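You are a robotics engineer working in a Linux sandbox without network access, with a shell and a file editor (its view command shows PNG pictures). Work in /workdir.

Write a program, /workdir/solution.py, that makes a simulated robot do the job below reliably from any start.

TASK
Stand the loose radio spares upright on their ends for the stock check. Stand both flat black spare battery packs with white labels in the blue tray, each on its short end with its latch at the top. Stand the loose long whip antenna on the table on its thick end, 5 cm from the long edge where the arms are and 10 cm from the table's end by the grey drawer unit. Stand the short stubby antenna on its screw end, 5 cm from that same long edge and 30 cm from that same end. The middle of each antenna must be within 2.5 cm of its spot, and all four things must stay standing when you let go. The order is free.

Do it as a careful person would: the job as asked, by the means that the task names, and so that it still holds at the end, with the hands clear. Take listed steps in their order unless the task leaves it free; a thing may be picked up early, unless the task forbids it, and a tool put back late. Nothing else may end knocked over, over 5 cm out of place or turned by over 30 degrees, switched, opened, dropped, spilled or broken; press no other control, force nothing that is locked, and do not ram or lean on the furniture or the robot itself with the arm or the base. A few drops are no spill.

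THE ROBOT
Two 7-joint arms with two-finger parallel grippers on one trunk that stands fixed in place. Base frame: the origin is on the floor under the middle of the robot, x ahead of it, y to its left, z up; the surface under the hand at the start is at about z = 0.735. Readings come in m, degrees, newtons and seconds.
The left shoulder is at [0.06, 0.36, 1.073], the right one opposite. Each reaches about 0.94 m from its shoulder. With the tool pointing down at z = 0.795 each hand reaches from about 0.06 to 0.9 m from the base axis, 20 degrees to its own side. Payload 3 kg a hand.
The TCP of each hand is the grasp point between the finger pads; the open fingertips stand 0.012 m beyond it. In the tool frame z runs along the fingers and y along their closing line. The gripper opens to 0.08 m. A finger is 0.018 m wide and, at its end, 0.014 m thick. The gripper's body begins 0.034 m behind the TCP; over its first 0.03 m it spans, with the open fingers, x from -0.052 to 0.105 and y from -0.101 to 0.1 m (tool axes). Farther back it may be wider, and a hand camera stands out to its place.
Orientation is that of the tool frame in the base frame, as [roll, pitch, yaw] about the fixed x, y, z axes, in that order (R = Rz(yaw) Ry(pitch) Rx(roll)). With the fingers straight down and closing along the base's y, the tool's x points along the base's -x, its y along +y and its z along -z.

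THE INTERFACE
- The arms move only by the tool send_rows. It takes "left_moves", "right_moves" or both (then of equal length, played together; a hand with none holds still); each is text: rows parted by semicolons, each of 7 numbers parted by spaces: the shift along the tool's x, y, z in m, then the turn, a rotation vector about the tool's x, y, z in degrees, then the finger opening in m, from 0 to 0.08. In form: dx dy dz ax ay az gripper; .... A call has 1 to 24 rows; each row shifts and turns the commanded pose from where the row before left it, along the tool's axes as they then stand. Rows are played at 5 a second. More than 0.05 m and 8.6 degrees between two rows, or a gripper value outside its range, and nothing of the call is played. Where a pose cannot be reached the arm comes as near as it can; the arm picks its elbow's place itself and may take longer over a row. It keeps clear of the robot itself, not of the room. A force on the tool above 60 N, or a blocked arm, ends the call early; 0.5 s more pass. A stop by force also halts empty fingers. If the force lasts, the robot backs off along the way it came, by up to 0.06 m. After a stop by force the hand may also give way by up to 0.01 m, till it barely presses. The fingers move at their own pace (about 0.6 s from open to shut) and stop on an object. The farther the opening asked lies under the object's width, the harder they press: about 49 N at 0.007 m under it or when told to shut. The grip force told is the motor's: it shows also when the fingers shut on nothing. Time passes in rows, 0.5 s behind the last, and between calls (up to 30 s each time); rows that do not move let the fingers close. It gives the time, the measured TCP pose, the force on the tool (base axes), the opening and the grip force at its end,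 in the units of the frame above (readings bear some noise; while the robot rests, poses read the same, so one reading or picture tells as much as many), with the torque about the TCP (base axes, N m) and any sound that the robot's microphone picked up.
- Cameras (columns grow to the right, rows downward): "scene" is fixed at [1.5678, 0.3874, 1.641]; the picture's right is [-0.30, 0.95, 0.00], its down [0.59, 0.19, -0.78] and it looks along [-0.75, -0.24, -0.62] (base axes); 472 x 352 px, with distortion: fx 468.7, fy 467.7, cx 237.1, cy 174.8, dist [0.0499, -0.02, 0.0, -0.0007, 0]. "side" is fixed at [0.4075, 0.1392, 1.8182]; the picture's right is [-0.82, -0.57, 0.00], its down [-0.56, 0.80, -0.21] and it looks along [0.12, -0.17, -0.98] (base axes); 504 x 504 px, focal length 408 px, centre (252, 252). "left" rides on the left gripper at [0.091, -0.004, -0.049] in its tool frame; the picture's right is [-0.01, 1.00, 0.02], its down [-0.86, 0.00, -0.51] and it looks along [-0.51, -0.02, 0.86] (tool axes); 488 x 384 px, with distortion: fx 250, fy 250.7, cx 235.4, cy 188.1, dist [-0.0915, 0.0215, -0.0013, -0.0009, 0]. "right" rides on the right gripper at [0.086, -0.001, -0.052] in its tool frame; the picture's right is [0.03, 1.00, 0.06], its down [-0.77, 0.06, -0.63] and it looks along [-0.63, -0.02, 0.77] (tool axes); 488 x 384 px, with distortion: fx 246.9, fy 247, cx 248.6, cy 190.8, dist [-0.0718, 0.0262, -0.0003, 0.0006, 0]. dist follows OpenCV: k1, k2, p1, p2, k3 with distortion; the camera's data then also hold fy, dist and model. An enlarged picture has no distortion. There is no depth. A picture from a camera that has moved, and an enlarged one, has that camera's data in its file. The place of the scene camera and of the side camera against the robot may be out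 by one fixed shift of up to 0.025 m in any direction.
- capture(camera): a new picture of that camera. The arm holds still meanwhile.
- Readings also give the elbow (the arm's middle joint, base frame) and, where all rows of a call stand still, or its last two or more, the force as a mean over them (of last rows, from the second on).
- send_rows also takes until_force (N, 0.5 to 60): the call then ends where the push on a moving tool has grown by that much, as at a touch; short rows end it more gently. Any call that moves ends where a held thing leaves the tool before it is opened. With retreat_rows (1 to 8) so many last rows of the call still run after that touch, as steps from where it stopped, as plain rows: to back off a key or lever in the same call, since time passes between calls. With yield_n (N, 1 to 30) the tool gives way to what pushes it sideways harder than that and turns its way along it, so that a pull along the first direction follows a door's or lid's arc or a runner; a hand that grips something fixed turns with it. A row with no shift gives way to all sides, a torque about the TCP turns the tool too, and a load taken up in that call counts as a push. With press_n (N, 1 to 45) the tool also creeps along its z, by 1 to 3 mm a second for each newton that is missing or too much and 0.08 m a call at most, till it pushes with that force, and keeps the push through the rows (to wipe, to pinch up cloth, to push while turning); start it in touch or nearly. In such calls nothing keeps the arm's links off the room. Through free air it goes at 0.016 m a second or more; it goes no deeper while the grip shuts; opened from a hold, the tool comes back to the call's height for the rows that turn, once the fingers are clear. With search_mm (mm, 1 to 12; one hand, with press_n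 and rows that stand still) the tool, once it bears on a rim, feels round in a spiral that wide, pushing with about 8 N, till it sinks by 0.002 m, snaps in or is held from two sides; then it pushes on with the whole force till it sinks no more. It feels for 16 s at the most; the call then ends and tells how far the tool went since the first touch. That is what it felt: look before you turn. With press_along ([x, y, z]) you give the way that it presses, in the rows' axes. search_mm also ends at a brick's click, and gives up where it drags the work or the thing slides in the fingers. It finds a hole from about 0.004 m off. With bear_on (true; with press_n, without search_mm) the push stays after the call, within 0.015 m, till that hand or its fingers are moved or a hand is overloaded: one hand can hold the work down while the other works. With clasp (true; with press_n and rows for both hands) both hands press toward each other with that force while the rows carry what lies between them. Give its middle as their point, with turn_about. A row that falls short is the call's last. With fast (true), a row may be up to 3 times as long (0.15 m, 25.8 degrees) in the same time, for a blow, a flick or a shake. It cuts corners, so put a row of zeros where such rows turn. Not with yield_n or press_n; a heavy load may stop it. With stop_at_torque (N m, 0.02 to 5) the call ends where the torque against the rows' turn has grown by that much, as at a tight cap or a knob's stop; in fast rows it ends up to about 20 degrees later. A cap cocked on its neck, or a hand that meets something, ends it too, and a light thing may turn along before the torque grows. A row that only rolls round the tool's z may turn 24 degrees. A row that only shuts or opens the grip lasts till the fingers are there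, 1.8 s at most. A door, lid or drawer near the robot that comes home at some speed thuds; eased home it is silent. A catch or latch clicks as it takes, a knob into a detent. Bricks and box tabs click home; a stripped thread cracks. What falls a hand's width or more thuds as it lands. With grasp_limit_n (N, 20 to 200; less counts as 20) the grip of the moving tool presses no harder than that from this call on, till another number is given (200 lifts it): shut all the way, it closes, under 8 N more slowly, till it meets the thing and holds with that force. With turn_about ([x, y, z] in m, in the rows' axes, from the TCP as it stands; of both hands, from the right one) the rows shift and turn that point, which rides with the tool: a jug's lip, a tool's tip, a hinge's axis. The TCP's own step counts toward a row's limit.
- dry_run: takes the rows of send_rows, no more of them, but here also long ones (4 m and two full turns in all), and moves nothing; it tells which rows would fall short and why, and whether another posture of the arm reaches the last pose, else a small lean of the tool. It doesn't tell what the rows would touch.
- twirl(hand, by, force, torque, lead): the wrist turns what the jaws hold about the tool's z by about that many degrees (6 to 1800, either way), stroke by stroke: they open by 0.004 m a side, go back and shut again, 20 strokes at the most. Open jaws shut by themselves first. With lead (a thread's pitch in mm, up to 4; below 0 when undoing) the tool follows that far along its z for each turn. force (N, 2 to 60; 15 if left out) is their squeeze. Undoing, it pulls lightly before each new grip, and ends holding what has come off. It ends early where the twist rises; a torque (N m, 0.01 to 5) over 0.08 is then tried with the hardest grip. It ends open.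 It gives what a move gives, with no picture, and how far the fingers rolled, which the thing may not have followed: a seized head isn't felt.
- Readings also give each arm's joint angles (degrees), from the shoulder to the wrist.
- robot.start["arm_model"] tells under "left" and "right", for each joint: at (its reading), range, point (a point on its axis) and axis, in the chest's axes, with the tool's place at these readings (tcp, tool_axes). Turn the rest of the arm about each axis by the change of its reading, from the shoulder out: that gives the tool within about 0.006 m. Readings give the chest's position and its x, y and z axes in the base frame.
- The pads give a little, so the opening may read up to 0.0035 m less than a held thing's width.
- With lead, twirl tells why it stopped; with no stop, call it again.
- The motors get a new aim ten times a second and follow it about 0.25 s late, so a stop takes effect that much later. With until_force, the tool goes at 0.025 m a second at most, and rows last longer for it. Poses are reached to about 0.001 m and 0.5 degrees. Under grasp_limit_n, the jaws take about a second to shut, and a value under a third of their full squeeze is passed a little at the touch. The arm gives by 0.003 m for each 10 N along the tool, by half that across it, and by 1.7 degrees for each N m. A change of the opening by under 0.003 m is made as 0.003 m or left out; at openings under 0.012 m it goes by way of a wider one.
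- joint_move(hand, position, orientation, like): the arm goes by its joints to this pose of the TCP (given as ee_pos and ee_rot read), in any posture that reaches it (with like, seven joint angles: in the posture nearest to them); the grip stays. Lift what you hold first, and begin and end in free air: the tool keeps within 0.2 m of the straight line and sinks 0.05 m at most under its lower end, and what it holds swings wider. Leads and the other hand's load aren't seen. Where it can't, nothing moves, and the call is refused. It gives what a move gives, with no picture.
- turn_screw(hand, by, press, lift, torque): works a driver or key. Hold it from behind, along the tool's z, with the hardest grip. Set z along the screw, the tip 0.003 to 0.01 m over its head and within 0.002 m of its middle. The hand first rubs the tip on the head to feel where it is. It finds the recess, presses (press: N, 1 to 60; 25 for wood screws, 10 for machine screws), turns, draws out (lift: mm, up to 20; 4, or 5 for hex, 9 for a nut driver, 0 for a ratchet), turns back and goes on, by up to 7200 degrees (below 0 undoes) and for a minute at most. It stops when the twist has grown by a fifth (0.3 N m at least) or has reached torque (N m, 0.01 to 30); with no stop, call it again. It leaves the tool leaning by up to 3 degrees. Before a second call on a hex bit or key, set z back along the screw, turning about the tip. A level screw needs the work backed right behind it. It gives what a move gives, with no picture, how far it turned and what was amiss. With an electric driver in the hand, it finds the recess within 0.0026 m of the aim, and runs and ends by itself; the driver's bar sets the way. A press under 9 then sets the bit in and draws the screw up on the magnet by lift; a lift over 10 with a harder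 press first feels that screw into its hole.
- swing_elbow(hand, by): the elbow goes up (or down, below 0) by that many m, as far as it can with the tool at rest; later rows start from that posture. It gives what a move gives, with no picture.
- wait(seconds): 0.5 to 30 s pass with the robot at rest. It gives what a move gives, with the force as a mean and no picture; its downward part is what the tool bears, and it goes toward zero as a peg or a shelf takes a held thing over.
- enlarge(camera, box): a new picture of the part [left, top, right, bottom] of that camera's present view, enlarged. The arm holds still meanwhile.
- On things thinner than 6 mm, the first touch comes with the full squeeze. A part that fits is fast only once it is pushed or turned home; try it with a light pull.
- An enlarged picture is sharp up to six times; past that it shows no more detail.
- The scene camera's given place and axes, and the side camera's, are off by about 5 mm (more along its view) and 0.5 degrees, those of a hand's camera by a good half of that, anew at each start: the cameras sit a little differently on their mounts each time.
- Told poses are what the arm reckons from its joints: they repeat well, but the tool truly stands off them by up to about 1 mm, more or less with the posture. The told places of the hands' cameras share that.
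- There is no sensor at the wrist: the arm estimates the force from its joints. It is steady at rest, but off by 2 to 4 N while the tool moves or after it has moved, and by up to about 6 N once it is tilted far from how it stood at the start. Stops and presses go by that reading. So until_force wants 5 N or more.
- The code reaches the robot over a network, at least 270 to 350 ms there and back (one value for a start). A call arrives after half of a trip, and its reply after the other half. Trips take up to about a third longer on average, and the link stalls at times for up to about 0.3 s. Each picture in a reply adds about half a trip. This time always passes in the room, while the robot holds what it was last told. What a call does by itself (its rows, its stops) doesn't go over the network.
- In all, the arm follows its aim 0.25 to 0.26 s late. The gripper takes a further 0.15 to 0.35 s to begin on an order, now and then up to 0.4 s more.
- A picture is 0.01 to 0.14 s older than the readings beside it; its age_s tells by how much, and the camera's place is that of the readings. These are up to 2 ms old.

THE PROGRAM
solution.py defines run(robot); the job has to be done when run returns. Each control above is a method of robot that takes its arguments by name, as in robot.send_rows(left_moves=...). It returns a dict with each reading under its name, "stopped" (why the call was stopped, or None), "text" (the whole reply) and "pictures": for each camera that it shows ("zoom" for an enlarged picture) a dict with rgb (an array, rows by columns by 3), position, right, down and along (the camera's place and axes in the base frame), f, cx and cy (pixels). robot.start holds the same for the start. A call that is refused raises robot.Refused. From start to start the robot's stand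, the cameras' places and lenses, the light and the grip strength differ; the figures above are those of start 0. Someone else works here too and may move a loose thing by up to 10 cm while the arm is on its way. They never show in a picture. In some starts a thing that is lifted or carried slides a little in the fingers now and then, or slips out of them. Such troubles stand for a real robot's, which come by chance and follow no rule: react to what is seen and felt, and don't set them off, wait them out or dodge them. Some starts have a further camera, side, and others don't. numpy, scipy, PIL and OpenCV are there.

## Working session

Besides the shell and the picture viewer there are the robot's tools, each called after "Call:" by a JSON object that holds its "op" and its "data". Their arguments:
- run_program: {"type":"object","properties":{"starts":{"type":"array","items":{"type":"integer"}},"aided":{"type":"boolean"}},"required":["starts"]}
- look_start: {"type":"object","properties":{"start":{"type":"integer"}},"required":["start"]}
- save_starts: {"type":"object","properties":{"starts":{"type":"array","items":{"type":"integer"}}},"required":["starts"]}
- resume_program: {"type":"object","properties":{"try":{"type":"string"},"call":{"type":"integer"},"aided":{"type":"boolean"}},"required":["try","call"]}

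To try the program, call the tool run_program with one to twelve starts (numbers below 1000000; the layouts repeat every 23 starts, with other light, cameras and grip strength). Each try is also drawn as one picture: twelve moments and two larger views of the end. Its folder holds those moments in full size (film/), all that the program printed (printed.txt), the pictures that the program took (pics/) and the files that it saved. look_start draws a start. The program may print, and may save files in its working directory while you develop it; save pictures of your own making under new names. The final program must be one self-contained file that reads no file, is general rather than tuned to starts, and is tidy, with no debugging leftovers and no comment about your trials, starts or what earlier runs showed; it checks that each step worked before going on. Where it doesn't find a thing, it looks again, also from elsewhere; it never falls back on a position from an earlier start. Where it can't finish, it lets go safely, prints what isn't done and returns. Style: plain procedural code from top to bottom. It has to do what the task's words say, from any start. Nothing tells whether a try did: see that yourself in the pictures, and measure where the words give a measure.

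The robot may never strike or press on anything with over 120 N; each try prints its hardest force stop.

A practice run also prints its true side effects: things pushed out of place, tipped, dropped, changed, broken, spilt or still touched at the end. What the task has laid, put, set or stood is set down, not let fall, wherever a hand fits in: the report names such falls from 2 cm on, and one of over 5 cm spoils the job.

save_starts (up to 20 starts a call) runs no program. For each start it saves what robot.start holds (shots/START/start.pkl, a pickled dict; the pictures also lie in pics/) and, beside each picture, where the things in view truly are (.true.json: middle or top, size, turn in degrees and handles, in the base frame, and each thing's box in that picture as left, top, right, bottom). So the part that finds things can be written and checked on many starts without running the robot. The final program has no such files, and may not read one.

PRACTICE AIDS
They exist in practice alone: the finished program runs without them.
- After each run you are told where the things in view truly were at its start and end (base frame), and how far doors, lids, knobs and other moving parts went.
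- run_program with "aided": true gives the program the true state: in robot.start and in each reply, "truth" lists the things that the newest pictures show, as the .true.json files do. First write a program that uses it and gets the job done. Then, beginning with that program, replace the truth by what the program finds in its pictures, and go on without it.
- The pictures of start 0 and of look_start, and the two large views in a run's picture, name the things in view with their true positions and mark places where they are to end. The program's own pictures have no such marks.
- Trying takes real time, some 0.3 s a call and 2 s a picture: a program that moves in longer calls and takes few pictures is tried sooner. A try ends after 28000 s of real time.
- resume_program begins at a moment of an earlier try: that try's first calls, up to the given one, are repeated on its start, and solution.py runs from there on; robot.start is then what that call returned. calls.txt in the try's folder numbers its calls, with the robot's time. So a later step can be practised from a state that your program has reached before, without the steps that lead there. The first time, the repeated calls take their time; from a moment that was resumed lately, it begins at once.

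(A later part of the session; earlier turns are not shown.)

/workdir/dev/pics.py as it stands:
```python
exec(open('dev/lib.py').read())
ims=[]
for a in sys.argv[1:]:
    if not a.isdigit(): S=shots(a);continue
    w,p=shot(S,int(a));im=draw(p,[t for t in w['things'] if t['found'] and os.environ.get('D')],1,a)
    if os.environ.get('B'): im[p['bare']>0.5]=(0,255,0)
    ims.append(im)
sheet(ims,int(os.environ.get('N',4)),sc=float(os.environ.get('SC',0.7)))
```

Call:
{"op": "run_program", "data": {"starts": [12,17,19,20,21,22,23,24,71,72,73,74]}}

```text
start 12: the program ran to its end; ended at 512 s after 281 calls; force stops 0; side effects: none; picture: runs/020_start12/film.png
truly, at the start (base frame, m): whip antenna middle [0.438, 0.105, 0.718], turned -7.0 degrees; long table front strip top [0.434, 0.616, 0.712], turned -97.0 degrees; stubby antenna middle [0.482, 0.266, 0.719], turned -97.0 degrees; spare battery middle [0.503, 0.47, 0.719], turned -97.0 degrees; spares tray floor top [0.399, 0.689, 0.715], turned -7.0 degrees; spare battery middle [0.502, 0.372, 0.719], turned -97.0 degrees; charger lead plug middle [0.624, 0.155, 0.717], turned -90.0 degrees; radio twenty-one emergency button middle [0.838, 0.031, 0.851], slid to -0.0 (shut 0.0, open 0.001); radio twenty-one channel knob middle [0.843, 0.014, 0.859], turned to 0.0 degrees (shut 0.0, open 200.0); radio twenty-one volume knob middle [0.843, -0.012, 0.857], turned to 0.0 degrees (shut 0.0, open 240.0); whip antenna middle [0.852, 0.044, 0.959], turned -97.0 degrees; desk charger middle [0.616, 0.241, 0.743], turned -97.0 degrees; radio twenty-one talk button middle [0.844, -0.01, 0.793], slid to -0.0 (shut 0.0, open 0.001); radio middle [0.854, 0.014, 0.781], turned -97.0 degrees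; spare battery one latch middle [0.545, 0.465, 0.714], turned to -0.0 degrees (shut 0.0, open 25.0); spare battery three latch middle [0.543, 0.367, 0.714], turned to -0.0 degrees (shut 0.0, open 25.0)
truly, at the end (base frame, m): whip antenna middle [0.296, 0.071, 0.82], turned -71.0 degrees; long table front strip top [0.434, 0.616, 0.712], turned -97.0 degrees; stubby antenna middle [0.316, 0.271, 0.759], turned -70.0 degrees; spare battery middle [0.383, 0.768, 0.751], turned -101.0 degrees; spares tray floor top [0.399, 0.689, 0.715], turned -7.0 degrees; spare battery middle [0.404, 0.613, 0.751], turned 30.0 degrees; spare battery three latch middle [0.401, 0.617, 0.792], turned to -0.0 degrees (shut 0.0, open 25.0)
truly, parts that move: radio twenty-one emergency button slides from 0 (shut) to 1 (open) mm: -0 at the start, -0 to -0 on the way, -0 at the end; radio twenty-one channel knob turns from 0 (shut) to 200 (open) degrees: 0 at the start, 0 to 0 on the way, 0 at the end; radio twenty-one volume knob turns from 0 (shut) to 240 (open) degrees: 0 at the start, 0 to 0 on the way, 0 at the end; radio twenty-one talk button slides from 0 (shut) to 1 (open) mm: -0 at the start, -0 to -0 on the way, -0 at the end; spare battery one latch turns from 0 (shut) to 25 (open) degrees: -0 at the start, -0 to -0 on the way, -0 at the end; spare battery three latch turns from 0 (shut) to 25 (open) degrees: -0 at the start, -0 to -0 on the way, -0 at the end; erase key slides from 0 (shut) to 2 (open) mm: -0 at the start, -0 to -0 on the way, -0 at the end; load key slides from 0 (shut) to 2 (open) mm: -0 at the start, -0 to -0 on the way, -0 at the end

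start 17: the program ran to its end; ended at 428 s after 236 calls; force stops 0; side effects: none; picture: runs/020_start17/film.png
truly, at the start (base frame, m): whip antenna middle [0.466, -0.203, 0.763], turned -42.0 degrees; long table front strip top [0.773, 0.23, 0.756], turned -132.0 degrees; stubby antenna middle [0.601, -0.094, 0.764], turned -132.0 degrees; spare battery middle [0.743, 0.065, 0.764], turned -132.0 degrees; spares tray floor top [0.787, 0.313, 0.759], turned -42.0 degrees; spare battery middle [0.682, -0.017, 0.764], turned -132.0 degrees; desk charger middle [0.699, -0.197, 0.789], turned -132.0 degrees; charger lead plug middle [0.739, -0.321, 0.762], turned -115.0 degrees; whip antenna middle [0.778, -0.505, 1.013], turned -132.0 degrees; radio twenty-one volume knob middle [0.737, -0.548, 0.907], turned to 0.0 degrees (shut 0.0, open 240.0); charger lead plug middle [0.813, -0.155, 0.827], turned -132.0 degrees; radio twenty-one talk button middle [0.739, -0.546, 0.841], slid to -0.0 (shut 0.0, open 0.002); radio middle [0.762, -0.532, 0.828], turned -132.0 degrees; spare battery three latch middle [0.714, -0.046, 0.759], turned to -0.0 degrees (shut 0.0, open 25.0); charger lead middle [0.831, -0.344, 0.765]; desk charger middle [0.788, -0.099, 0.789], turned -132.0 degrees
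truly, at the end (base frame, m): whip antenna middle [0.314, -0.147, 0.869], turned -134.0 degrees; long table front strip top [0.773, 0.23, 0.756], turned -132.0 degrees; stubby antenna middle [0.449, 0.004, 0.806], turned -154.0 degrees; spare battery middle [0.822, 0.388, 0.797], turned -150.0 degrees; spares tray floor top [0.787, 0.313, 0.759], turned -42.0 degrees; spare battery middle [0.718, 0.276, 0.797], turned -149.0 degrees; whip antenna middle [0.778, -0.505, 1.013], turned -132.0 degrees; radio twenty-one volume knob middle [0.737, -0.548, 0.907], turned to 0.0 degrees (shut 0.0, open 240.0); radio twenty-one channel knob middle [0.753, -0.526, 0.909], turned to 0.0 degrees (shut 0.0, open 200.0)
truly, parts that move: radio twenty-one volume knob turns from 0 (shut) to 240 (open) degrees: 0 at the start, 0 to 0 on the way, 0 at the end; radio twenty-one talk button slides from 0 (shut) to 2 (open) mm: -0 at the start, -0 to -0 on the way, -0 at the end; spare battery three latch turns from 0 (shut) to 25 (open) degrees: -0 at the start, -0 to -0 on the way, -0 at the end; spare battery one latch turns from 0 (shut) to 25 (open) degrees: -0 at the start, -0 to -0 on the way, -0 at the end; erase key slides from 0 (shut) to 2 (open) mm: -0 at the start, -0 to -0 on the way, -0 at the end; load key slides from 0 (shut) to 2 (open) mm: -0 at the start, -0 to -0 on the way, -0 at the end; read key slides from 0 (shut) to 2 (open) mm: -0 at the start, -0 to -0 on the way, -0 at the end; storage key slides from 0 (shut) to 2 (open) mm: -0 at the start, -0 to -0 on the way, -0 at the end

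start 19: the program ran to its end; ended at 1422 s after 877 calls; force stops 0; side effects: radio antenna on the floor; picture: runs/020_start19/film.png
truly, at the start (base frame, m): whip antenna middle [0.437, -0.159, 0.747], turned -48.0 degrees; long table front strip top [0.778, 0.238, 0.741], turned -138.0 degrees; stubby antenna middle [0.579, -0.064, 0.748], turned -138.0 degrees; spare battery middle [0.733, 0.079, 0.748], turned -138.0 degrees; spares tray floor top [0.799, 0.318, 0.744], turned -48.0 degrees; spare battery middle [0.666, 0.004, 0.748], turned -138.0 degrees; desk charger middle [0.666, -0.174, 0.773], turned -138.0 degrees; charger lead plug middle [0.606, -0.283, 0.746], turned -127.0 degrees; charger lead plug middle [0.782, -0.143, 0.81], turned -138.0 degrees; spare battery three latch middle [0.694, -0.027, 0.743], turned to -0.0 degrees (shut 0.0, open 25.0); desk charger middle [0.762, -0.086, 0.773], turned -138.0 degrees; charger lead middle [0.729, -0.333, 0.749]; whip antenna middle [0.715, -0.484, 0.994], turned -138.0 degrees; radio twenty-one channel knob middle [0.689, -0.501, 0.891], turned to 0.0 degrees (shut 0.0, open 200.0); spare battery one latch middle [0.762, 0.048, 0.743], turned to -0.0 degrees (shut 0.0, open 25.0); charger lead middle [0.859, -0.181, 0.781]
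truly, at the end (base frame, m): whip antenna middle [0.3, -0.086, 0.852], turned -136.0 degrees; long table front strip top [0.778, 0.238, 0.741], turned -138.0 degrees; stubby antenna middle [0.265, 0.13, 0.013], turned -115.0 degrees; spare battery middle [0.84, 0.392, 0.781], turned -149.0 degrees; spares tray floor top [0.799, 0.318, 0.744], turned -48.0 degrees; spare battery middle [0.724, 0.286, 0.781], turned -150.0 degrees; whip antenna middle [0.715, -0.484, 0.994], turned -138.0 degrees; radio twenty-one volume knob middle [0.671, -0.521, 0.889], turned to 0.0 degrees (shut 0.0, open 240.0); radio twenty-one channel knob middle [0.689, -0.501, 0.891], turned to 0.0 degrees (shut 0.0, open 200.0); radio twenty-one talk button middle [0.673, -0.519, 0.824], slid to -0.0 (shut 0.0, open 0.002)
truly, parts that move: spare battery three latch turns from 0 (shut) to 25 (open) degrees: -0 at the start, -0 to -0 on the way, -0 at the end; radio twenty-one channel knob turns from 0 (shut) to 200 (open) degrees: 0 at the start, 0 to 0 on the way, 0 at the end; spare battery one latch turns from 0 (shut) to 25 (open) degrees: -0 at the start, -0 to -0 on the way, -0 at the end; radio twenty-one volume knob turns from 0 (shut) to 240 (open) degrees: 0 at the start, 0 to 0 on the way, 0 at the end; radio twenty-one talk button slides from 0 (shut) to 2 (open) mm: -0 at the start, -0 to -0 on the way, -0 at the end; erase key slides from 0 (shut) to 2 (open) mm: -0 at the start, -0 to -0 on the way, -0 at the end; load key slides from 0 (shut) to 2 (open) mm: -0 at the start, -0 to -0 on the way, -0 at the end; read key slides from 0 (shut) to 2 (open) mm: -0 at the start, -0 to -0 on the way, -0 at the end
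Not done: the stubby antenna is not seen standing in its place.

start 20: the program ran to its end; ended at 625 s after 364 calls; force stops 0; side effects: none; picture: runs/020_start20/film.png
truly, at the start (base frame, m): whip antenna middle [0.472, -0.188, 0.74], turned -43.0 degrees; long table front strip top [0.779, 0.234, 0.734], turned -133.0 degrees; stubby antenna middle [0.605, -0.083, 0.742], turned -133.0 degrees; spare battery middle [0.747, 0.072, 0.741], turned -133.0 degrees; spares tray floor top [0.794, 0.316, 0.737], turned -43.0 degrees; spare battery middle [0.686, -0.008, 0.741], turned -133.0 degrees; desk charger middle [0.7, -0.185, 0.766], turned -133.0 degrees; charger lead plug middle [0.655, -0.31, 0.74], turned -141.0 degrees; charger lead plug middle [0.813, -0.146, 0.803], turned -133.0 degrees; spares tray middle [0.794, 0.316, 0.747], turned -43.0 degrees; spare battery three latch middle [0.718, -0.037, 0.736], turned to -0.0 degrees (shut 0.0, open 25.0); desk charger middle [0.789, -0.09, 0.766], turned -133.0 degrees; charger lead middle [0.77, -0.35, 0.742]; whip antenna middle [0.774, -0.49, 0.989], turned -133.0 degrees; spare battery one latch middle [0.779, 0.043, 0.736], turned to -0.0 degrees (shut 0.0, open 25.0); charger lead middle [0.893, -0.177, 0.774]
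truly, at the end (base frame, m): whip antenna middle [0.325, -0.13, 0.846], turned 165.0 degrees; long table front strip top [0.779, 0.234, 0.734], turned -133.0 degrees; stubby antenna middle [0.463, 0.016, 0.783], turned -100.0 degrees; spare battery middle [0.832, 0.391, 0.774], turned -150.0 degrees; spares tray floor top [0.794, 0.316, 0.737], turned -43.0 degrees; spare battery middle [0.724, 0.279, 0.774], turned -150.0 degrees; whip antenna middle [0.774, -0.49, 0.989], turned -133.0 degrees; radio twenty-one volume knob middle [0.733, -0.532, 0.884], turned to 0.0 degrees (shut 0.0, open 240.0)
truly, parts that move: spare battery three latch turns from 0 (shut) to 25 (open) degrees: -0 at the start, -0 to -0 on the way, -0 at the end; spare battery one latch turns from 0 (shut) to 25 (open) degrees: -0 at the start, -0 to -0 on the way, -0 at the end; erase key slides from 0 (shut) to 2 (open) mm: -0 at the start, -0 to -0 on the way, -0 at the end; load key slides from 0 (shut) to 2 (open) mm: -0 at the start, -0 to -0 on the way, -0 at the end; read key slides from 0 (shut) to 2 (open) mm: -0 at the start, -0 to -0 on the way, -0 at the end; storage key slides from 0 (shut) to 2 (open) mm: -0 at the start, -0 to -0 on the way, -0 at the end; charge key slides from 0 (shut) to 2 (open) mm: -0 at the start, -0 to -0 on the way, -0 at the end; radio twenty volume knob turns from 0 (shut) to 240 (open) degrees: 0 at the start, 0 to 0 on the way, 0 at the end

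start 21: the program ran to its end; ended at 516 s after 288 calls; force stops 0; side effects: none; picture: runs/020_start21/film.png
truly, at the start (base frame, m): whip antenna middle [0.467, -0.145, 0.756], turned -45.0 degrees; long table front strip top [0.799, 0.275, 0.75], turned -135.0 degrees; stubby antenna middle [0.609, -0.042, 0.757], turned -135.0 degrees; spare battery middle [0.76, 0.111, 0.757], turned -135.0 degrees; spares tray floor top [0.818, 0.359, 0.753], turned -45.0 degrees; spare battery middle [0.695, 0.032, 0.757], turned -135.0 degrees; desk charger middle [0.702, -0.151, 0.782], turned -135.0 degrees; charger lead plug middle [0.82, -0.115, 0.821], turned -135.0 degrees; charger lead plug middle [0.707, -0.307, 0.755], turned -91.0 degrees; whip antenna middle [0.766, -0.466, 1.008], turned -135.0 degrees; radio twenty-one emergency button middle [0.746, -0.468, 0.895], slid to -0.0 (shut 0.0, open 0.002); desk charger middle [0.797, -0.057, 0.782], turned -135.0 degrees; charger lead middle [0.819, -0.308, 0.758]; radio twenty-one volume knob middle [0.722, -0.506, 0.901], turned to 0.0 degrees (shut 0.0, open 240.0); spare battery three latch middle [0.725, 0.001, 0.752], turned to -0.0 degrees (shut 0.0, open 25.0); right mains adaptor middle [0.887, -0.337, 0.817], turned -135.0 degrees
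truly, at the end (base frame, m): whip antenna middle [0.313, -0.08, 0.863], turned -139.0 degrees; long table front strip top [0.799, 0.275, 0.75], turned -135.0 degrees; stubby antenna middle [0.454, 0.062, 0.799], turned -141.0 degrees; spare battery middle [0.857, 0.433, 0.791], turned -146.0 degrees; spares tray floor top [0.818, 0.359, 0.753], turned -45.0 degrees; spare battery middle [0.744, 0.323, 0.791], turned -150.0 degrees; whip antenna middle [0.766, -0.466, 1.008], turned -135.0 degrees; radio twenty-one volume knob middle [0.722, -0.506, 0.901], turned to 0.0 degrees (shut 0.0, open 240.0); radio twenty-one channel knob middle [0.74, -0.485, 0.904], turned to 0.0 degrees (shut 0.0, open 200.0)
truly, parts that move: radio twenty-one emergency button slides from 0 (shut) to 2 (open) mm: -0 at the start, -0 to -0 on the way, -0 at the end; radio twenty-one volume knob turns from 0 (shut) to 240 (open) degrees: 0 at the start, 0 to 0 on the way, 0 at the end; spare battery three latch turns from 0 (shut) to 25 (open) degrees: -0 at the start, -0 to -0 on the way, -0 at the end; spare battery one latch turns from 0 (shut) to 25 (open) degrees: -0 at the start, -0 to -0 on the way, -0 at the end; erase key slides from 0 (shut) to 2 (open) mm: -0 at the start, -0 to -0 on the way, -0 at the end; load key slides from 0 (shut) to 2 (open) mm: -0 at the start, -0 to -0 on the way, -0 at the end; read key slides from 0 (shut) to 2 (open) mm: -0 at the start, -0 to -0 on the way, -0 at the end; storage key slides from 0 (shut) to 2 (open) mm: -0 at the start, -0 to -0 on the way, -0 at the end

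start 22: the program ran to its end; ended at 558 s after 301 calls; force stops 0; side effects: none; picture: runs/020_start22/film.png
truly, at the start (base frame, m): whip antenna middle [0.505, -0.135, 0.758], turned -45.0 degrees; long table front strip top [0.833, 0.289, 0.751], turned -135.0 degrees; stubby antenna middle [0.645, -0.03, 0.759], turned -135.0 degrees; spare battery middle [0.795, 0.124, 0.759], turned -135.0 degrees; spares tray floor top [0.85, 0.373, 0.754], turned -45.0 degrees; spare battery middle [0.731, 0.044, 0.759], turned -135.0 degrees; desk charger middle [0.681, -0.139, 0.784], turned -99.0 degrees; charger lead plug middle [0.857, -0.101, 0.822], turned -135.0 degrees; charger lead plug middle [0.762, -0.279, 0.757], turned -106.0 degrees; spare battery three latch middle [0.762, 0.014, 0.754], turned to -0.0 degrees (shut 0.0, open 25.0); desk charger middle [0.834, -0.043, 0.784], turned -135.0 degrees; charger lead middle [0.868, -0.291, 0.76]; charger lead middle [0.939, -0.135, 0.792]; whip antenna middle [0.808, -0.453, 1.01], turned -135.0 degrees; spare battery one latch middle [0.826, 0.094, 0.754], turned to -0.0 degrees (shut 0.0, open 25.0); right mains adaptor middle [0.927, -0.322, 0.819], turned -135.0 degrees
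truly, at the end (base frame, m): whip antenna middle [0.353, -0.075, 0.865], turned -126.0 degrees; long table front strip top [0.833, 0.289, 0.751], turned -135.0 degrees; stubby antenna middle [0.491, 0.071, 0.801], turned -122.0 degrees; spare battery middle [0.865, 0.422, 0.792], turned -150.0 degrees; spares tray floor top [0.85, 0.373, 0.754], turned -45.0 degrees; spare battery middle [0.779, 0.335, 0.792], turned -120.0 degrees
truly, parts that move: spare battery three latch turns from 0 (shut) to 25 (open) degrees: -0 at the start, -0 to -0 on the way, -0 at the end; spare battery one latch turns from 0 (shut) to 25 (open) degrees: -0 at the start, -0 to -0 on the way, -0 at the end; erase key slides from 0 (shut) to 2 (open) mm: -0 at the start, -0 to -0 on the way, -0 at the end; radio twenty-one volume knob turns from 0 (shut) to 240 (open) degrees: 0 at the start, 0 to 0 on the way, 0 at the end; load key slides from 0 (shut) to 2 (open) mm: -0 at the start, -0 to -0 on the way, -0 at the end; read key slides from 0 (shut) to 2 (open) mm: -0 at the start, -0 to -0 on the way, -0 at the end; storage key slides from 0 (shut) to 2 (open) mm: -0 at the start, -0 to -0 on the way, -0 at the end; charge key slides from 0 (shut) to 2 (open) mm: -0 at the start, -0 to -0 on the way, -0 at the end

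start 23: the program ran to its end; ended at 636 s after 349 calls; force stops 0; side effects: none; picture: runs/020_start23/film.png
truly, at the start (base frame, m): whip antenna middle [0.469, -0.227, 0.741], turned -49.0 degrees; long table front strip top [0.819, 0.162, 0.735], turned -139.0 degrees; stubby antenna middle [0.613, -0.135, 0.742], turned -139.0 degrees; spare battery middle [0.771, 0.005, 0.742], turned -139.0 degrees; spares tray floor top [0.842, 0.242, 0.738], turned -49.0 degrees; spare battery middle [0.702, -0.069, 0.742], turned -139.0 degrees; charger lead plug middle [0.677, -0.38, 0.741], turned -135.0 degrees; desk charger middle [0.698, -0.247, 0.767], turned -139.0 degrees; radio twenty-one emergency button middle [0.72, -0.558, 0.877], slid to -0.0 (shut 0.0, open 0.002); whip antenna middle [0.74, -0.558, 0.987], turned -139.0 degrees; radio twenty-one channel knob middle [0.713, -0.575, 0.885], turned to 0.0 degrees (shut 0.0, open 200.0); radio twenty-one volume knob middle [0.695, -0.594, 0.883], turned to 0.0 degrees (shut 0.0, open 240.0); charger lead plug middle [0.814, -0.219, 0.804], turned -139.0 degrees; charger lead middle [0.778, -0.419, 0.743]; radio twenty-one talk button middle [0.697, -0.592, 0.818], slid to -0.0 (shut 0.0, open 0.002); radio middle [0.721, -0.581, 0.805], turned -139.0 degrees
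truly, at the end (base frame, m): whip antenna middle [0.328, -0.154, 0.846], turned -129.0 degrees; long table front strip top [0.819, 0.162, 0.735], turned -139.0 degrees; stubby antenna middle [0.478, -0.02, 0.783], turned -117.0 degrees; spare battery middle [0.864, 0.292, 0.775], turned -150.0 degrees; spares tray floor top [0.842, 0.242, 0.738], turned -49.0 degrees; spare battery middle [0.799, 0.182, 0.775], turned -60.0 degrees; whip antenna middle [0.74, -0.558, 0.987], turned -139.0 degrees; radio twenty-one volume knob middle [0.695, -0.594, 0.883], turned to 0.0 degrees (shut 0.0, open 240.0); radio twenty-one channel knob middle [0.713, -0.575, 0.885], turned to 0.0 degrees (shut 0.0, open 200.0)
truly, parts that move: radio twenty-one emergency button slides from 0 (shut) to 2 (open) mm: -0 at the start, -0 to -0 on the way, -0 at the end; radio twenty-one channel knob turns from 0 (shut) to 200 (open) degrees: 0 at the start, 0 to 0 on the way, 0 at the end; radio twenty-one volume knob turns from 0 (shut) to 240 (open) degrees: 0 at the start, 0 to 0 on the way, 0 at the end; radio twenty-one talk button slides from 0 (shut) to 2 (open) mm: -0 at the start, -0 to -0 on the way, -0 at the end; spare battery three latch turns from 0 (shut) to 25 (open) degrees: -0 at the start, -0 to -0 on the way, -0 at the end; spare battery one latch turns from 0 (shut) to 25 (open) degrees: -0 at the start, -0 to -0 on the way, -0 at the end; erase key slides from 0 (shut) to 2 (open) mm: -0 at the start, -0 to -0 on the way, -0 at the end; load key slides from 0 (shut) to 2 (open) mm: -0 at the start, -0 to -0 on the way, -0 at the end

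start 24: the program ran to its end; ended at 535 s after 277 calls; force stops 0; side effects: none; picture: runs/020_start24/film.png
truly, at the start (base frame, m): whip antenna middle [0.647, -0.281, 0.737], turned 6.0 degrees; long table front strip top [0.534, 0.231, 0.731], turned -84.0 degrees; stubby antenna middle [0.655, -0.109, 0.738], turned -84.0 degrees; spare battery middle [0.634, 0.1, 0.738], turned -84.0 degrees; spares tray floor top [0.482, 0.296, 0.734], turned 6.0 degrees; spare battery middle [0.653, 0.001, 0.738], turned -84.0 degrees; erase key middle [0.713, 0.172, 0.763], slid to -0.0 (shut 0.0, open 0.002); spare battery one latch middle [0.675, 0.104, 0.733], turned to -0.0 degrees (shut 0.0, open 25.0); load key middle [0.708, 0.218, 0.763], slid to -0.0 (shut 0.0, open 0.002); spares tray middle [0.482, 0.296, 0.743], turned 6.0 degrees; read key middle [0.704, 0.263, 0.763], slid to -0.0 (shut 0.0, open 0.002); spare battery three latch middle [0.695, 0.005, 0.733], turned to -0.0 degrees (shut 0.0, open 25.0); programming dock middle [0.775, 0.224, 0.754], turned -84.0 degrees; desk charger middle [0.784, 0.024, 0.763], turned -84.0 degrees; charger lead plug middle [0.841, 0.005, 0.8], turned -84.0 degrees; storage key middle [0.692, 0.391, 0.763], slid to -0.0 (shut 0.0, open 0.002)
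truly, at the end (base frame, m): whip antenna middle [0.507, -0.353, 0.841], turned -56.0 degrees; long table front strip top [0.534, 0.231, 0.731], turned -84.0 degrees; stubby antenna middle [0.483, -0.156, 0.779], turned -86.0 degrees; spare battery middle [0.476, 0.377, 0.77], turned 0.0 degrees; spares tray floor top [0.482, 0.296, 0.734], turned 6.0 degrees; spare battery middle [0.468, 0.223, 0.77], turned -90.0 degrees; spare battery one latch middle [0.476, 0.382, 0.813], turned to -0.0 degrees (shut 0.0, open 25.0)
truly, parts that move: erase key slides from 0 (shut) to 2 (open) mm: -0 at the start, -0 to -0 on the way, -0 at the end; spare battery one latch turns from 0 (shut) to 25 (open) degrees: -0 at the start, -0 to -0 on the way, -0 at the end; load key slides from 0 (shut) to 2 (open) mm: -0 at the start, -0 to -0 on the way, -0 at the end; read key slides from 0 (shut) to 2 (open) mm: -0 at the start, -0 to -0 on the way, -0 at the end; spare battery three latch turns from 0 (shut) to 25 (open) degrees: -0 at the start, -0 to -0 on the way, -0 at the end; storage key slides from 0 (shut) to 2 (open) mm: -0 at the start, -0 to -0 on the way, -0 at the end; charge key slides from 0 (shut) to 2 (open) mm: -0 at the start, -0 to -0 on the way, -0 at the end; test key slides from 0 (shut) to 2 (open) mm: -0 at the start, -0 to -0 on the way, -0 at the end

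start 71: the program ran to its end; ended at 455 s after 249 calls; force stops 0; side effects: none; picture: runs/020_start71/film.png
truly, at the start (base frame, m): whip antenna middle [0.419, -0.229, 0.74], turned -50.0 degrees; long table front strip top [0.773, 0.156, 0.734], turned -140.0 degrees; stubby antenna middle [0.564, -0.139, 0.742], turned -140.0 degrees; spare battery middle [0.723, -0.001, 0.742], turned -140.0 degrees; spares tray floor top [0.797, 0.235, 0.737], turned -50.0 degrees; spare battery middle [0.653, -0.074, 0.742], turned -140.0 degrees; desk charger middle [0.647, -0.252, 0.766], turned -140.0 degrees; charger lead plug middle [0.583, -0.345, 0.74], turned -148.0 degrees; charger lead plug middle [0.764, -0.226, 0.803], turned -140.0 degrees; charger lead middle [0.69, -0.413, 0.742]; desk charger middle [0.746, -0.168, 0.766], turned -140.0 degrees; spare battery three latch middle [0.681, -0.106, 0.736], turned to -0.0 degrees (shut 0.0, open 25.0); spares tray middle [0.797, 0.235, 0.747], turned -50.0 degrees; whip antenna middle [0.685, -0.563, 0.987], turned -140.0 degrees; charger lead middle [0.84, -0.266, 0.774]; radio twenty-one channel knob middle [0.658, -0.58, 0.885], turned to 0.0 degrees (shut 0.0, open 200.0)
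truly, at the end (base frame, m): whip antenna middle [0.277, -0.154, 0.845], turned -137.0 degrees; long table front strip top [0.773, 0.156, 0.734], turned -140.0 degrees; stubby antenna middle [0.43, -0.024, 0.783], turned -132.0 degrees; spare battery middle [0.839, 0.302, 0.774], turned -150.0 degrees; spares tray floor top [0.797, 0.235, 0.737], turned -50.0 degrees; spare battery middle [0.722, 0.203, 0.774], turned -149.0 degrees; whip antenna middle [0.685, -0.563, 0.987], turned -140.0 degrees; radio twenty-one volume knob middle [0.64, -0.599, 0.883], turned to 0.0 degrees (shut 0.0, open 240.0); radio twenty-one channel knob middle [0.658, -0.58, 0.885], turned to 0.0 degrees (shut 0.0, open 200.0); radio twenty-one talk button middle [0.642, -0.597, 0.817], slid to -0.0 (shut 0.0, open 0.002)
truly, parts that move: spare battery three latch turns from 0 (shut) to 25 (open) degrees: -0 at the start, -0 to -0 on the way, -0 at the end; radio twenty-one channel knob turns from 0 (shut) to 200 (open) degrees: 0 at the start, 0 to 0 on the way, 0 at the end; radio twenty-one volume knob turns from 0 (shut) to 240 (open) degrees: 0 at the start, 0 to 0 on the way, 0 at the end; spare battery one latch turns from 0 (shut) to 25 (open) degrees: -0 at the start, -0 to -0 on the way, -0 at the end; erase key slides from 0 (shut) to 2 (open) mm: -0 at the start, -0 to -0 on the way, -0 at the end; load key slides from 0 (shut) to 2 (open) mm: -0 at the start, -0 to -0 on the way, -0 at the end; read key slides from 0 (shut) to 2 (open) mm: -0 at the start, -0 to -0 on the way, -0 at the end; storage key slides from 0 (shut) to 2 (open) mm: -0 at the start, -0 to -0 on the way, -0 at the end

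start 72: the program ran to its end; ended at 552 s after 292 calls; force stops 0; side effects: none; picture: runs/020_start72/film.png
truly, at the start (base frame, m): whip antenna middle [0.44, -0.157, 0.716], turned -42.0 degrees; long table front strip top [0.729, 0.262, 0.71], turned -132.0 degrees; stubby antenna middle [0.568, -0.05, 0.718], turned -132.0 degrees; spare battery middle [0.702, 0.104, 0.718], turned -132.0 degrees; spares tray floor top [0.742, 0.342, 0.713], turned -42.0 degrees; spare battery middle [0.645, 0.025, 0.718], turned -132.0 degrees; desk charger middle [0.663, -0.148, 0.742], turned -132.0 degrees; whip antenna middle [0.743, -0.443, 0.956], turned -132.0 degrees; charger lead plug middle [0.773, -0.107, 0.778], turned -132.0 degrees; charger lead plug middle [0.696, -0.269, 0.716], turned -113.0 degrees; radio twenty-one emergency button middle [0.724, -0.446, 0.849], slid to -0.0 (shut 0.0, open 0.001); radio twenty-one channel knob middle [0.719, -0.463, 0.857], turned to 0.0 degrees (shut 0.0, open 200.0); radio twenty-one volume knob middle [0.704, -0.484, 0.855], turned to 0.0 degrees (shut 0.0, open 240.0); desk charger middle [0.747, -0.053, 0.742], turned -132.0 degrees; spare battery three latch middle [0.676, -0.003, 0.713], turned to -0.0 degrees (shut 0.0, open 25.0); charger lead middle [0.791, -0.288, 0.719]
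truly, at the end (base frame, m): whip antenna middle [0.296, -0.103, 0.818], turned 135.0 degrees; long table front strip top [0.729, 0.262, 0.71], turned -132.0 degrees; stubby antenna middle [0.428, 0.048, 0.758], turned -119.0 degrees; spare battery middle [0.777, 0.411, 0.749], turned -150.0 degrees; spares tray floor top [0.742, 0.342, 0.713], turned -42.0 degrees; spare battery middle [0.702, 0.326, 0.749], turned -120.0 degrees; whip antenna middle [0.743, -0.443, 0.956], turned -132.0 degrees; radio twenty-one volume knob middle [0.704, -0.484, 0.855], turned to 0.0 degrees (shut 0.0, open 240.0)
truly, parts that move: radio twenty-one emergency button slides from 0 (shut) to 1 (open) mm: -0 at the start, -0 to -0 on the way, -0 at the end; radio twenty-one channel knob turns from 0 (shut) to 200 (open) degrees: 0 at the start, 0 to 0 on the way, 0 at the end; radio twenty-one volume knob turns from 0 (shut) to 240 (open) degrees: 0 at the start, 0 to 0 on the way, 0 at the end; spare battery three latch turns from 0 (shut) to 25 (open) degrees: -0 at the start, -0 to -0 on the way, -0 at the end; spare battery one latch turns from 0 (shut) to 25 (open) degrees: -0 at the start, -0 to -0 on the way, -0 at the end; erase key slides from 0 (shut) to 2 (open) mm: -0 at the start, -0 to -0 on the way, -0 at the end; load key slides from 0 (shut) to 2 (open) mm: -0 at the start, -0 to -0 on the way, -0 at the end; read key slides from 0 (shut) to 2 (open) mm: -0 at the start, -0 to -0 on the way, -0 at the end

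start 73: the program ran to its end; ended at 589 s after 315 calls; force stops 0; side effects: none; picture: runs/020_start73/film.png
truly, at the start (base frame, m): whip antenna middle [0.41, -0.254, 0.727], turned -51.0 degrees; long table front strip top [0.763, 0.113, 0.721], turned -141.0 degrees; stubby antenna middle [0.553, -0.17, 0.728], turned -141.0 degrees; spare battery middle [0.711, -0.039, 0.728], turned -141.0 degrees; spares tray floor top [0.789, 0.19, 0.724], turned -51.0 degrees; spare battery middle [0.642, -0.108, 0.728], turned -141.0 degrees; desk charger middle [0.568, -0.283, 0.752], turned -99.0 degrees; whip antenna middle [0.663, -0.586, 0.967], turned -141.0 degrees; charger lead plug middle [0.625, -0.423, 0.727], turned -118.0 degrees; charger lead plug middle [0.746, -0.259, 0.789], turned -141.0 degrees; radio twenty-one volume knob middle [0.618, -0.62, 0.866], turned to 0.0 degrees (shut 0.0, open 240.0); charger lead middle [0.724, -0.449, 0.729]; radio middle [0.643, -0.608, 0.79], turned -141.0 degrees; radio twenty-one talk button middle [0.62, -0.618, 0.802], slid to -0.0 (shut 0.0, open 0.001); power bar switch middle [0.754, -0.533, 0.786], turned to 10.0 degrees (shut -10.0, open 10.0); right mains adaptor middle [0.789, -0.475, 0.785], turned -141.0 degrees
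truly, at the end (base frame, m): whip antenna middle [0.276, -0.178, 0.829], turned -134.0 degrees; long table front strip top [0.763, 0.113, 0.721], turned -141.0 degrees; stubby antenna middle [0.432, -0.048, 0.768], turned -128.0 degrees; spare battery middle [0.832, 0.256, 0.76], turned -151.0 degrees; spares tray floor top [0.789, 0.19, 0.724], turned -51.0 degrees; spare battery middle [0.738, 0.133, 0.76], turned -59.0 degrees; whip antenna middle [0.663, -0.586, 0.967], turned -141.0 degrees; radio twenty-one volume knob middle [0.618, -0.62, 0.866], turned to 0.0 degrees (shut 0.0, open 240.0); radio twenty-one channel knob middle [0.636, -0.601, 0.868], turned to 0.0 degrees (shut 0.0, open 200.0); radio twenty-one talk button middle [0.62, -0.618, 0.802], slid to -0.0 (shut 0.0, open 0.001)
truly, parts that move: radio twenty-one volume knob turns from 0 (shut) to 240 (open) degrees: 0 at the start, 0 to 0 on the way, 0 at the end; radio twenty-one talk button slides from 0 (shut) to 1 (open) mm: -0 at the start, -0 to -0 on the way, -0 at the end; power bar switch turns from -10 (shut) to 10 (open) degrees: 10 at the start, 10 to 10 on the way, 10 at the end; spare battery three latch turns from 0 (shut) to 25 (open) degrees: -0 at the start, -0 to -0 on the way, -0 at the end; spare battery one latch turns from 0 (shut) to 25 (open) degrees: -0 at the start, -0 to -0 on the way, -0 at the end; erase key slides from 0 (shut) to 2 (open) mm: -0 at the start, -0 to -0 on the way, -0 at the end; load key slides from 0 (shut) to 2 (open) mm: -0 at the start, -0 to -0 on the way, -0 at the end; read key slides from 0 (shut) to 2 (open) mm: -0 at the start, -0 to -0 on the way, -0 at the end

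start 74: the program ran to its end; ended at 591 s after 323 calls; force stops 0; side effects: none; picture: runs/020_start74/film.png
truly, at the start (base frame, m): whip antenna middle [0.48, -0.151, 0.726], turned -42.0 degrees; long table front strip top [0.773, 0.269, 0.719], turned -132.0 degrees; stubby antenna middle [0.609, -0.045, 0.727], turned -132.0 degrees; spare battery middle [0.745, 0.11, 0.727], turned -132.0 degrees; spares tray floor top [0.786, 0.35, 0.722], turned -42.0 degrees; spare battery middle [0.687, 0.03, 0.727], turned -132.0 degrees; desk charger middle [0.705, -0.143, 0.751], turned -132.0 degrees; charger lead plug middle [0.681, -0.222, 0.725], turned -155.0 degrees; charger lead plug middle [0.815, -0.102, 0.788], turned -132.0 degrees; spare battery three latch middle [0.718, 0.003, 0.722], turned to -0.0 degrees (shut 0.0, open 25.0); desk charger middle [0.79, -0.048, 0.751], turned -132.0 degrees; charger lead middle [0.767, -0.291, 0.728]; whip antenna middle [0.784, -0.441, 0.968], turned -132.0 degrees; spare battery one latch middle [0.776, 0.082, 0.722], turned to -0.0 degrees (shut 0.0, open 25.0); spares tray middle [0.786, 0.35, 0.732], turned -42.0 degrees; charger lead middle [0.894, -0.131, 0.759]
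truly, at the end (base frame, m): whip antenna middle [0.338, -0.093, 0.829], turned 37.0 degrees; long table front strip top [0.773, 0.269, 0.719], turned -132.0 degrees; stubby antenna middle [0.47, 0.051, 0.767], turned -129.0 degrees; spare battery middle [0.82, 0.418, 0.759], turned -152.0 degrees; spares tray floor top [0.785, 0.35, 0.722], turned -42.0 degrees; spare battery middle [0.723, 0.305, 0.759], turned -121.0 degrees
truly, parts that move: spare battery three latch turns from 0 (shut) to 25 (open) degrees: -0 at the start, -0 to -0 on the way, -0 at the end; spare battery one latch turns from 0 (shut) to 25 (open) degrees: -0 at the start, -0 to -0 on the way, -0 at the end; erase key slides from 0 (shut) to 2 (open) mm: -0 at the start, -0 to -0 on the way, -0 at the end; load key slides from 0 (shut) to 2 (open) mm: -0 at the start, -0 to -0 on the way, -0 at the end; read key slides from 0 (shut) to 2 (open) mm: -0 at the start, -0 to -0 on the way, -0 at the end; storage key slides from 0 (shut) to 2 (open) mm: -0 at the start, -0 to -0 on the way, -0 at the end; charge key slides from 0 (shut) to 2 (open) mm: -0 at the start, -0 to -0 on the way, -0 at the end; radio twenty volume knob turns from 0 (shut) to 240 (open) degrees: 0 at the start, 0 to 0 on the way, 0 at the end
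```

```bash
cd /workdir && python3 dev/brief.py '020*' | cut -c1-220
```

```text
020_start12 survey 
  #7 b@0.51,0.21,90 L0.45/0/1 lay c1.8 SLIP 
  #13 b@0.51,0.15,125 L0.78/25/1 UP c2.1 blind#19 
  #20 b@0.42,0.22,90 L0.45/0/1 lay c3.2 SLIP 
  #26 b@0.42,0.22,96 L0.45/-15/1 lay c2.9 
  #30 b@0.35,0.10,83 L0.78/45/1 UP c3.4 own(-1,2.1,0.1) 
  #37 s@0.31,0.21,90 R0.45/0/1 lay c1.0 
  #41 s@0.22,0.11,54 R0.7/15/-1 UP c4.3   obs 
  #47 w@0.15,0.19,1 L0.33/12/-1 UP c2.7   obs side(0,-2.3,0.0)   obs 
  END t511.8 b(0.799,0.055,t0) b(0.650,0.094,t0) s(0.302,0.049,t0) w(0.100,0.051,t0)
020_start17 survey 
  #7 b@0.55,0.22,90 L0.45/0/1 lay c1.7 
  #11 b@0.35,0.10,138 L0.62/35/1 UP c1.6 blind#17 
  #18 b@0.44,0.23,90 L0.3/0/1 lay c0.6 
  #22 b@0.50,0.10,107 L0.78/35/1 UP c2.0 blind#28 
  #29 s@0.33,0.23,90 L0.45/0/1 lay c0.4 
  #33 s@0.50,0.10,138 R0.7/15/-1 UP c1.9   
  #39 w@0.16,0.20,0 L0.45/0/-1 UP c2.2   
  END t427.7 b(0.834,0.065,t0) b(0.682,0.062,t0) s(0.303,0.046,t0) w(0.101,0.048,t0)
020_start19 survey 
  #7 b@0.54,0.23,90 L0.45/0/1 lay c1.7 
  #11 b@0.35,0.10,162 L0.62/35/1 UP c1.6 own(0,-1.4,0.0) blind#17 
  #18 b@0.44,0.24,90 L0.3/0/1 lay c1.1 
  #22 b@0.50,0.10,132 L0.78/35/1 UP c1.5 blind#28 
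  #29 s@0.33,0.22,91 L0.45/0/1 lay c0.5 unseen#32 replan unseen#35 unseen#38 unseen#40 unseen#42 unseen#44 unseen#46 unseen#47 unseen#49 unseen#51 unseen#53 unseen#56 NOTFOUND 
  #56 w@0.16,0.20,1 L0.45/0/-1 UP c2.4   obs unseen#69 unseen#72 unseen#74 unseen#76 unseen#78 unseen#80 unseen#82 unseen#84 unseen#86 unseen#88 unseen#91 NOTFOUND survey unseen#100 unseen#103 unseen#105 unseen#107 unsee
  END t1421.9 b(0.821,0.064,t0) b(0.666,0.062,t0) s(0.325,0.222,t91LOST) w(0.103,0.053,t0)
020_start20 survey 
  #7 b@0.54,0.22,90 L0.45/0/1 lay c1.9 
  #11 b@0.35,0.10,137 L0.62/35/1 UP c1.8 own(2,1.7,0.2) blind#17 
  #18 b@0.43,0.23,90 L0.45/-15/1 lay c1.0 SLIP 
  #24 b@0.42,0.22,94 L0.45/0/1 lay c1.0 
  #28 b@0.35,0.10,137 L0.78/35/1 UP c1.9 own(0,3.9,1.1) blind#34 
  #35 s@0.33,0.22,90 L0.45/0/1 lay c0.5 SLIP 
  #41 s@0.33,0.20,92 R0.45/0/1 lay c0.2 
  #45 s@0.35,0.10,47 R0.55/42/1 UP c1.8 
  #53 w@0.16,0.20,0 L0.45/0/-1 UP c2.2 SLIP 
  #58 w@0.16,0.18,4 L0.45/0/-1 UP c2.2 SLIP 
  #65 w@0.16,0.16,63 L0.45/12/-1 UP c2.0 SLIP 
  #70 w@0.16,0.15,64 L0.45/12/-1 UP c2.0 SLIP 
  #77 w@0.16,0.16,64 L0.45/12/-1 UP c2.0   
  END t625.0 b(0.823,0.063,t0) b(0.671,0.056,t0) s(0.304,0.047,t0) w(0.103,0.045,t0)
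020_start21 survey 
  #7 b@0.55,0.23,90 L0.45/0/1 lay c1.7 
  #11 b@0.35,0.10,135 L0.78/35/1 UP c1.8 SLIP 
  #18 b@0.48,0.10,131 L0.62/35/1 UP c1.7 own(2,4.0,0.0) blind#24 
  #25 b@0.45,0.24,90 L0.45/-15/1 lay c0.7 
  #29 b@0.50,0.10,105 L0.78/35/1 UP c1.4 own(4,2.2,-0.1) 
  #36 s@0.34,0.23,91 R0.45/0/1 lay c0.4 
  #40 s@0.35,0.10,45 R0.55/30/1 UP c1.9 own(0,0.1,-1.4) obs side(1,3.1,0.1) obs 
  #51 w@0.17,0.20,1 L0.45/0/-1 UP c2.4   obs 
  END t515.6 b(0.843,0.071,t0) b(0.685,0.066,t0) s(0.297,0.046,t0) w(0.097,0.048,t0)
020_start22 survey 
  #7 b@0.55,0.23,90 L0.45/0/1 lay c1.8 
  #11 b@0.35,0.10,165 L0.62/35/1 UP c2.7 SLIP 
  #18 b@0.78,0.10,75 L0.3/-15/-1 lay c2.0 SLIP 
  #24 b@0.25,0.11,133 L0.62/35/1 UP c2.4 moved#26 nograsp 
  #29 b@0.31,0.09,135 L0.62/35/1 UP c2.6 own(0,-1.5,0.1) blind#35 
  #36 b@0.45,0.24,90 L0.45/0/1 lay c0.7 
  #40 b@0.35,0.10,136 L0.78/35/1 UP c2.6 blind#46 
  #47 s@0.34,0.23,90 R0.45/0/1 lay c0.4 
  #51 s@0.35,0.10,45 R0.7/30/1 UP c1.3 
  #59 w@0.16,0.20,0 L0.45/0/-1 UP c2.4   
  END t558.1 b(0.810,0.065,t0) b(0.690,0.065,t0) s(0.302,0.049,t0) w(0.100,0.052,t0)
020_start23 survey 
  #7 b@0.54,0.22,90 L0.45/-15/1 lay c2.3 
  #11 b@0.35,0.10,161 L0.62/35/1 UP c2.4 blind#17 
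  #18 b@0.44,0.23,90 R0.3/0/1 lay c2.5 
  #22 b@0.22,0.11,-19 L0.78/45/1 UP c3.8 
  #29 s@0.33,0.22,90 R0.45/0/1 lay c0.8 
  #33 s@0.22,0.11,41 R0.55/42/1 UP c1.7 obs 
  #41 w@0.15,0.20,0 L0.45/0/-1 UP c2.2   obs unseen#54 unseen#57 unseen#58 unseen#59 unseen#61 NOVIEW unseen#63 unseen#65 unseen#67 unseen#68 unseen#71 NOTFOUND survey unseen#83 
  END t635.8 b(0.794,0.064,t0) b(0.675,0.104,t0) s(0.304,0.048,t0) w(0.102,0.051,t0)
020_start24 survey 
  #7 b@0.53,0.22,90 L0.45/0/1 lay c0.2 
  #11 b@0.50,0.10,156 L0.78/45/1 UP c3.1 
  #18 b@0.43,0.23,90 L0.3/0/1 lay c0.6 replan NOPLAN NUDGE 
  #23 b@0.40,0.20,89 L0.45/0/1 lay c0.3 
  #27 b@0.35,0.10,66 R0.78/35/1 UP c1.8 
  #34 s@0.33,0.22,90 R0.45/0/1 lay c0.2 
  #38 s@0.50,0.10,96 L0.7/30/1 UP c1.2 obs unseen#46 
  #47 w@0.15,0.20,1 R0.45/0/-1 UP c2.4   
  END t535.2 b(0.827,0.098,t0) b(0.674,0.074,t0) s(0.295,0.047,t0) w(0.097,0.051,t0)
020_start71 survey 
  #7 b@0.54,0.22,90 L0.45/0/1 lay c1.8 
  #11 b@0.35,0.10,160 L0.78/35/1 UP c1.6 blind#17 
  #18 b@0.44,0.23,90 L0.3/0/1 lay c0.6 
  #22 b@0.50,0.10,130 L0.62/35/1 UP c1.9 blind#28 
  #29 s@0.33,0.22,90 L0.45/0/1 lay c0.3 
  #33 s@0.35,0.10,101 R0.7/15/-1 UP c1.8   
  #39 w@0.16,0.20,0 L0.45/0/-1 UP c2.2   
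  END t454.8 b(0.818,0.068,t0) b(0.664,0.063,t0) s(0.299,0.045,t0) w(0.096,0.045,t0)
020_start72 survey 
  #7 b@0.52,0.22,90 L0.45/0/1 lay c0.3 
  #11 b@0.50,0.10,109 L0.62/35/1 UP c1.8 blind#17 
  #18 b@0.43,0.23,90 L0.3/0/1 lay c0.7 
  #22 b@0.35,0.10,79 L0.78/35/1 UP c2.1 blind#28 
  #29 s@0.32,0.22,91 R0.45/0/1 lay c0.3 
  #33 s@0.35,0.10,48 R0.55/42/1 UP c1.8 
  #41 w@0.15,0.19,0 L0.6/0/-1 lay c3.7 SLIP 
  #47 w@0.16,0.20,0 L0.6/0/-1 lay c4.1 
  #51 w@0.23,0.11,-162 L0.33/24/-1 UP c8.7   obs 
  END t551.7 b(0.803,0.067,t0) b(0.688,0.067,t0) s(0.298,0.046,t0) w(0.098,0.047,t0)
020_start73 survey 
  #7 b@0.52,0.21,90 L0.45/0/1 lay c1.8 SLIP NOPLAN NUDGE 
  #15 b@0.53,0.20,95 R0.45/0/-1 lay c0.2 
  #19 b@0.50,0.10,-171 L0.62/35/1 UP c1.7 blind#25 
  #26 b@0.43,0.22,90 L0.3/0/1 lay c2.4 
  #30 b@0.22,0.11,8 L0.78/45/1 UP c2.6 own(2,2.9,0.3) 
  #37 s@0.32,0.22,90 R0.45/0/1 lay c0.3 
  #41 s@0.35,0.10,69 R0.7/15/-1 UP c2.0   
  #47 w@0.15,0.19,0 L0.45/12/-1 UP c2.5   side(0,-2.8,0.0)   unseen#58 unseen#60 unseen#62 unseen#63 unseen#64 NOVIEW 
  END t589.2 b(0.801,0.065,t0) b(0.652,0.104,t0) s(0.298,0.052,t0) w(0.095,0.054,t0)
020_start74 survey 
  #7 b@0.53,0.22,90 L0.45/0/1 lay c1.8 SLIP 
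  #13 b@0.51,0.20,99 L0.3/0/1 lay c2.5 
  #17 b@0.35,0.10,139 L0.78/35/1 UP c1.5 own(3,6.2,-0.6) 
  #24 b@0.43,0.23,90 L0.3/0/1 lay c0.9 
  #28 b@0.50,0.10,109 L0.78/35/1 UP c2.4 blind#34 
  #35 s@0.32,0.22,90 R0.3/0/1 lay c0.6 
  #39 s@0.35,0.10,48 R0.7/30/1 UP c1.6 SLIP unseen#44 
  #47 s@0.31,0.09,78 R0.7/15/-1 UP c1.8   
  #53 w@0.16,0.20,0 L0.45/12/-1 UP c2.2 SLIP 
  #60 w@0.15,0.19,20 L0.45/12/-1 UP c2.0   obs side(0,-2.8,0.0)   obs 
  END t590.7 b(0.811,0.061,t0) b(0.662,0.066,t0) s(0.300,0.053,t0) w(0.104,0.052,t0)
```

```bash
cd /workdir && grep -n 'pic 2[6-9]\|pic 3[0-5]\|make (stubby\|stubby' runs/020_start19/log.txt | head -20 | cut -c1-200; ls runs/020_start19/film; awk '$2>215 && $2<275' runs/020_start19/calls.txt | cut -c1-150 | head -5; N=4 SC=0.65 python3 dev/pics.py '020*t19' 29 36
```

```text
101: 234.9   .pic 26 left x1.4
103: 242.5     .pic 27 left x1.4
108: 253.1     .pic 28 left x1.4
112: 262.4     .pic 29 left x1.8
116: 262.4 =plan_move (stubby [0.325 0.222 0.007] h91 t91.0 f1 m0.92 ) -> <left (0.45, 0, 1) sw-12 up0 c0.5 to[0.36  0.054 0.008]>
117: 262.4 make (stubby [0.325 0.222 0.007] h91 t91.0 f1 m0.92 ) <left (0.45, 0, 1) sw-12 up0 c0.5 to[0.36  0.054 0.008]>
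118: 273.7   .pic 30 left x2.1
119: 273.7   .pic 31 left x1.0
120: 273.7   .pic 32 left x5.8
121: 273.7   =look_for left (stubby [0.325 0.222 0.007] h91 t91.0 f1 m0.92 LOST) -> False
122: 273.7   =approach (stubby [0.325 0.222 0.007] h91 t91.0 f1 m0.92 LOST) <left (0.45, 0, 1) sw-12 up0 c0.5 to[0.36  0.054 0.008]> -> None
124: 273.7 find (stubby [0.325 0.222 0.007] h91 t91.0 f1 m0.92 LOST)
126: 279.0   .pic 33 left x4.1
127: 279.0   .pic 34 left x1.0
128: 279.0   .pic 35 left x5.1
129: 279.0   =look_for left (stubby [0.325 0.222 0.007] h91 t91.0 f1 m0.92 LOST) None -> False
134: 293.2   =look_for right (stubby [0.325 0.222 0.007] h91 t91.0 f1 m0.92 LOST) None -> False
138: 298.7   =look_for right (stubby [0.325 0.222 0.007] h91 t91.0 f1 m0.92 LOST) . -> False
142: 303.7   =look_for right (stubby [0.325 0.222 0.007] h91 t91.0 f1 m0.92 LOST) . -> False
146: 317.8   =look_for left (stubby [0.325 0.222 0.007] h91 t91.0 f1 m0.92 LOST) . -> False
00_0s.png
01_50s.png
02_91s.png
03_150s.png
04_212s.png
05_337s.png
06_470s.png
07_684s.png
08_803s.png
09_990s.png
10_1156s.png
11_1422s.png
111 218.8 s joint_move
112 219.9 s send_rows
113 220.3 s enlarge
114 221.0 s dry_run
115 222.1 s send_rows
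```

View /workdir/dev/t.png

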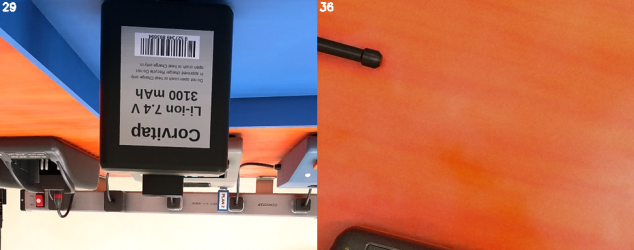

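```bash
cd /workdir && N=3 SC=0.8 python3 dev/pics.py '020*t19' 30 31 32 33 34 35; sed -n '112,121p' runs/020_start19/log.txt | cut -c1-150; awk '$2>258 && $2<280' runs/020_start19/calls.txt | tr '\n' ';'
```

```text
 262.4     .pic 29 left x1.8
 262.4     =look_for left (battery [0.665 0.06  0.039] h102 t0.0 f1 m0.84 ) -> True
 262.4   =let_go -> None
 262.4 =make -> None
 262.4 =plan_move (stubby [0.325 0.222 0.007] h91 t91.0 f1 m0.92 ) -> <left (0.45, 0, 1) sw-12 up0 c0.5 to[0.36  0.054 0.008]>
 262.4 make (stubby [0.325 0.222 0.007] h91 t91.0 f1 m0.92 ) <left (0.45, 0, 1) sw-12 up0 c0.5 to[0.36  0.054 0.008]>
 273.7   .pic 30 left x2.1
 273.7   .pic 31 left x1.0
 273.7   .pic 32 left x5.8
 273.7   =look_for left (stubby [0.325 0.222 0.007] h91 t91.0 f1 m0.92 LOST) -> False
133 258.1 s send_rows;134 260.9 s send_rows;135 262.4 s send_rows;136 262.9 s enlarge;137 267.9 s joint_move;138 270.2 s joint_move;139 272.6 s joint_move;140 273.7 s send_rows;141 274.1 s enlarge;142 274.7 s enlarge;143 275.7 s enlarge;144 277.9 s joint_move;145 279.0 s send_rows;146 279.3 s enlarge;147 279.9 s enlarge;
```

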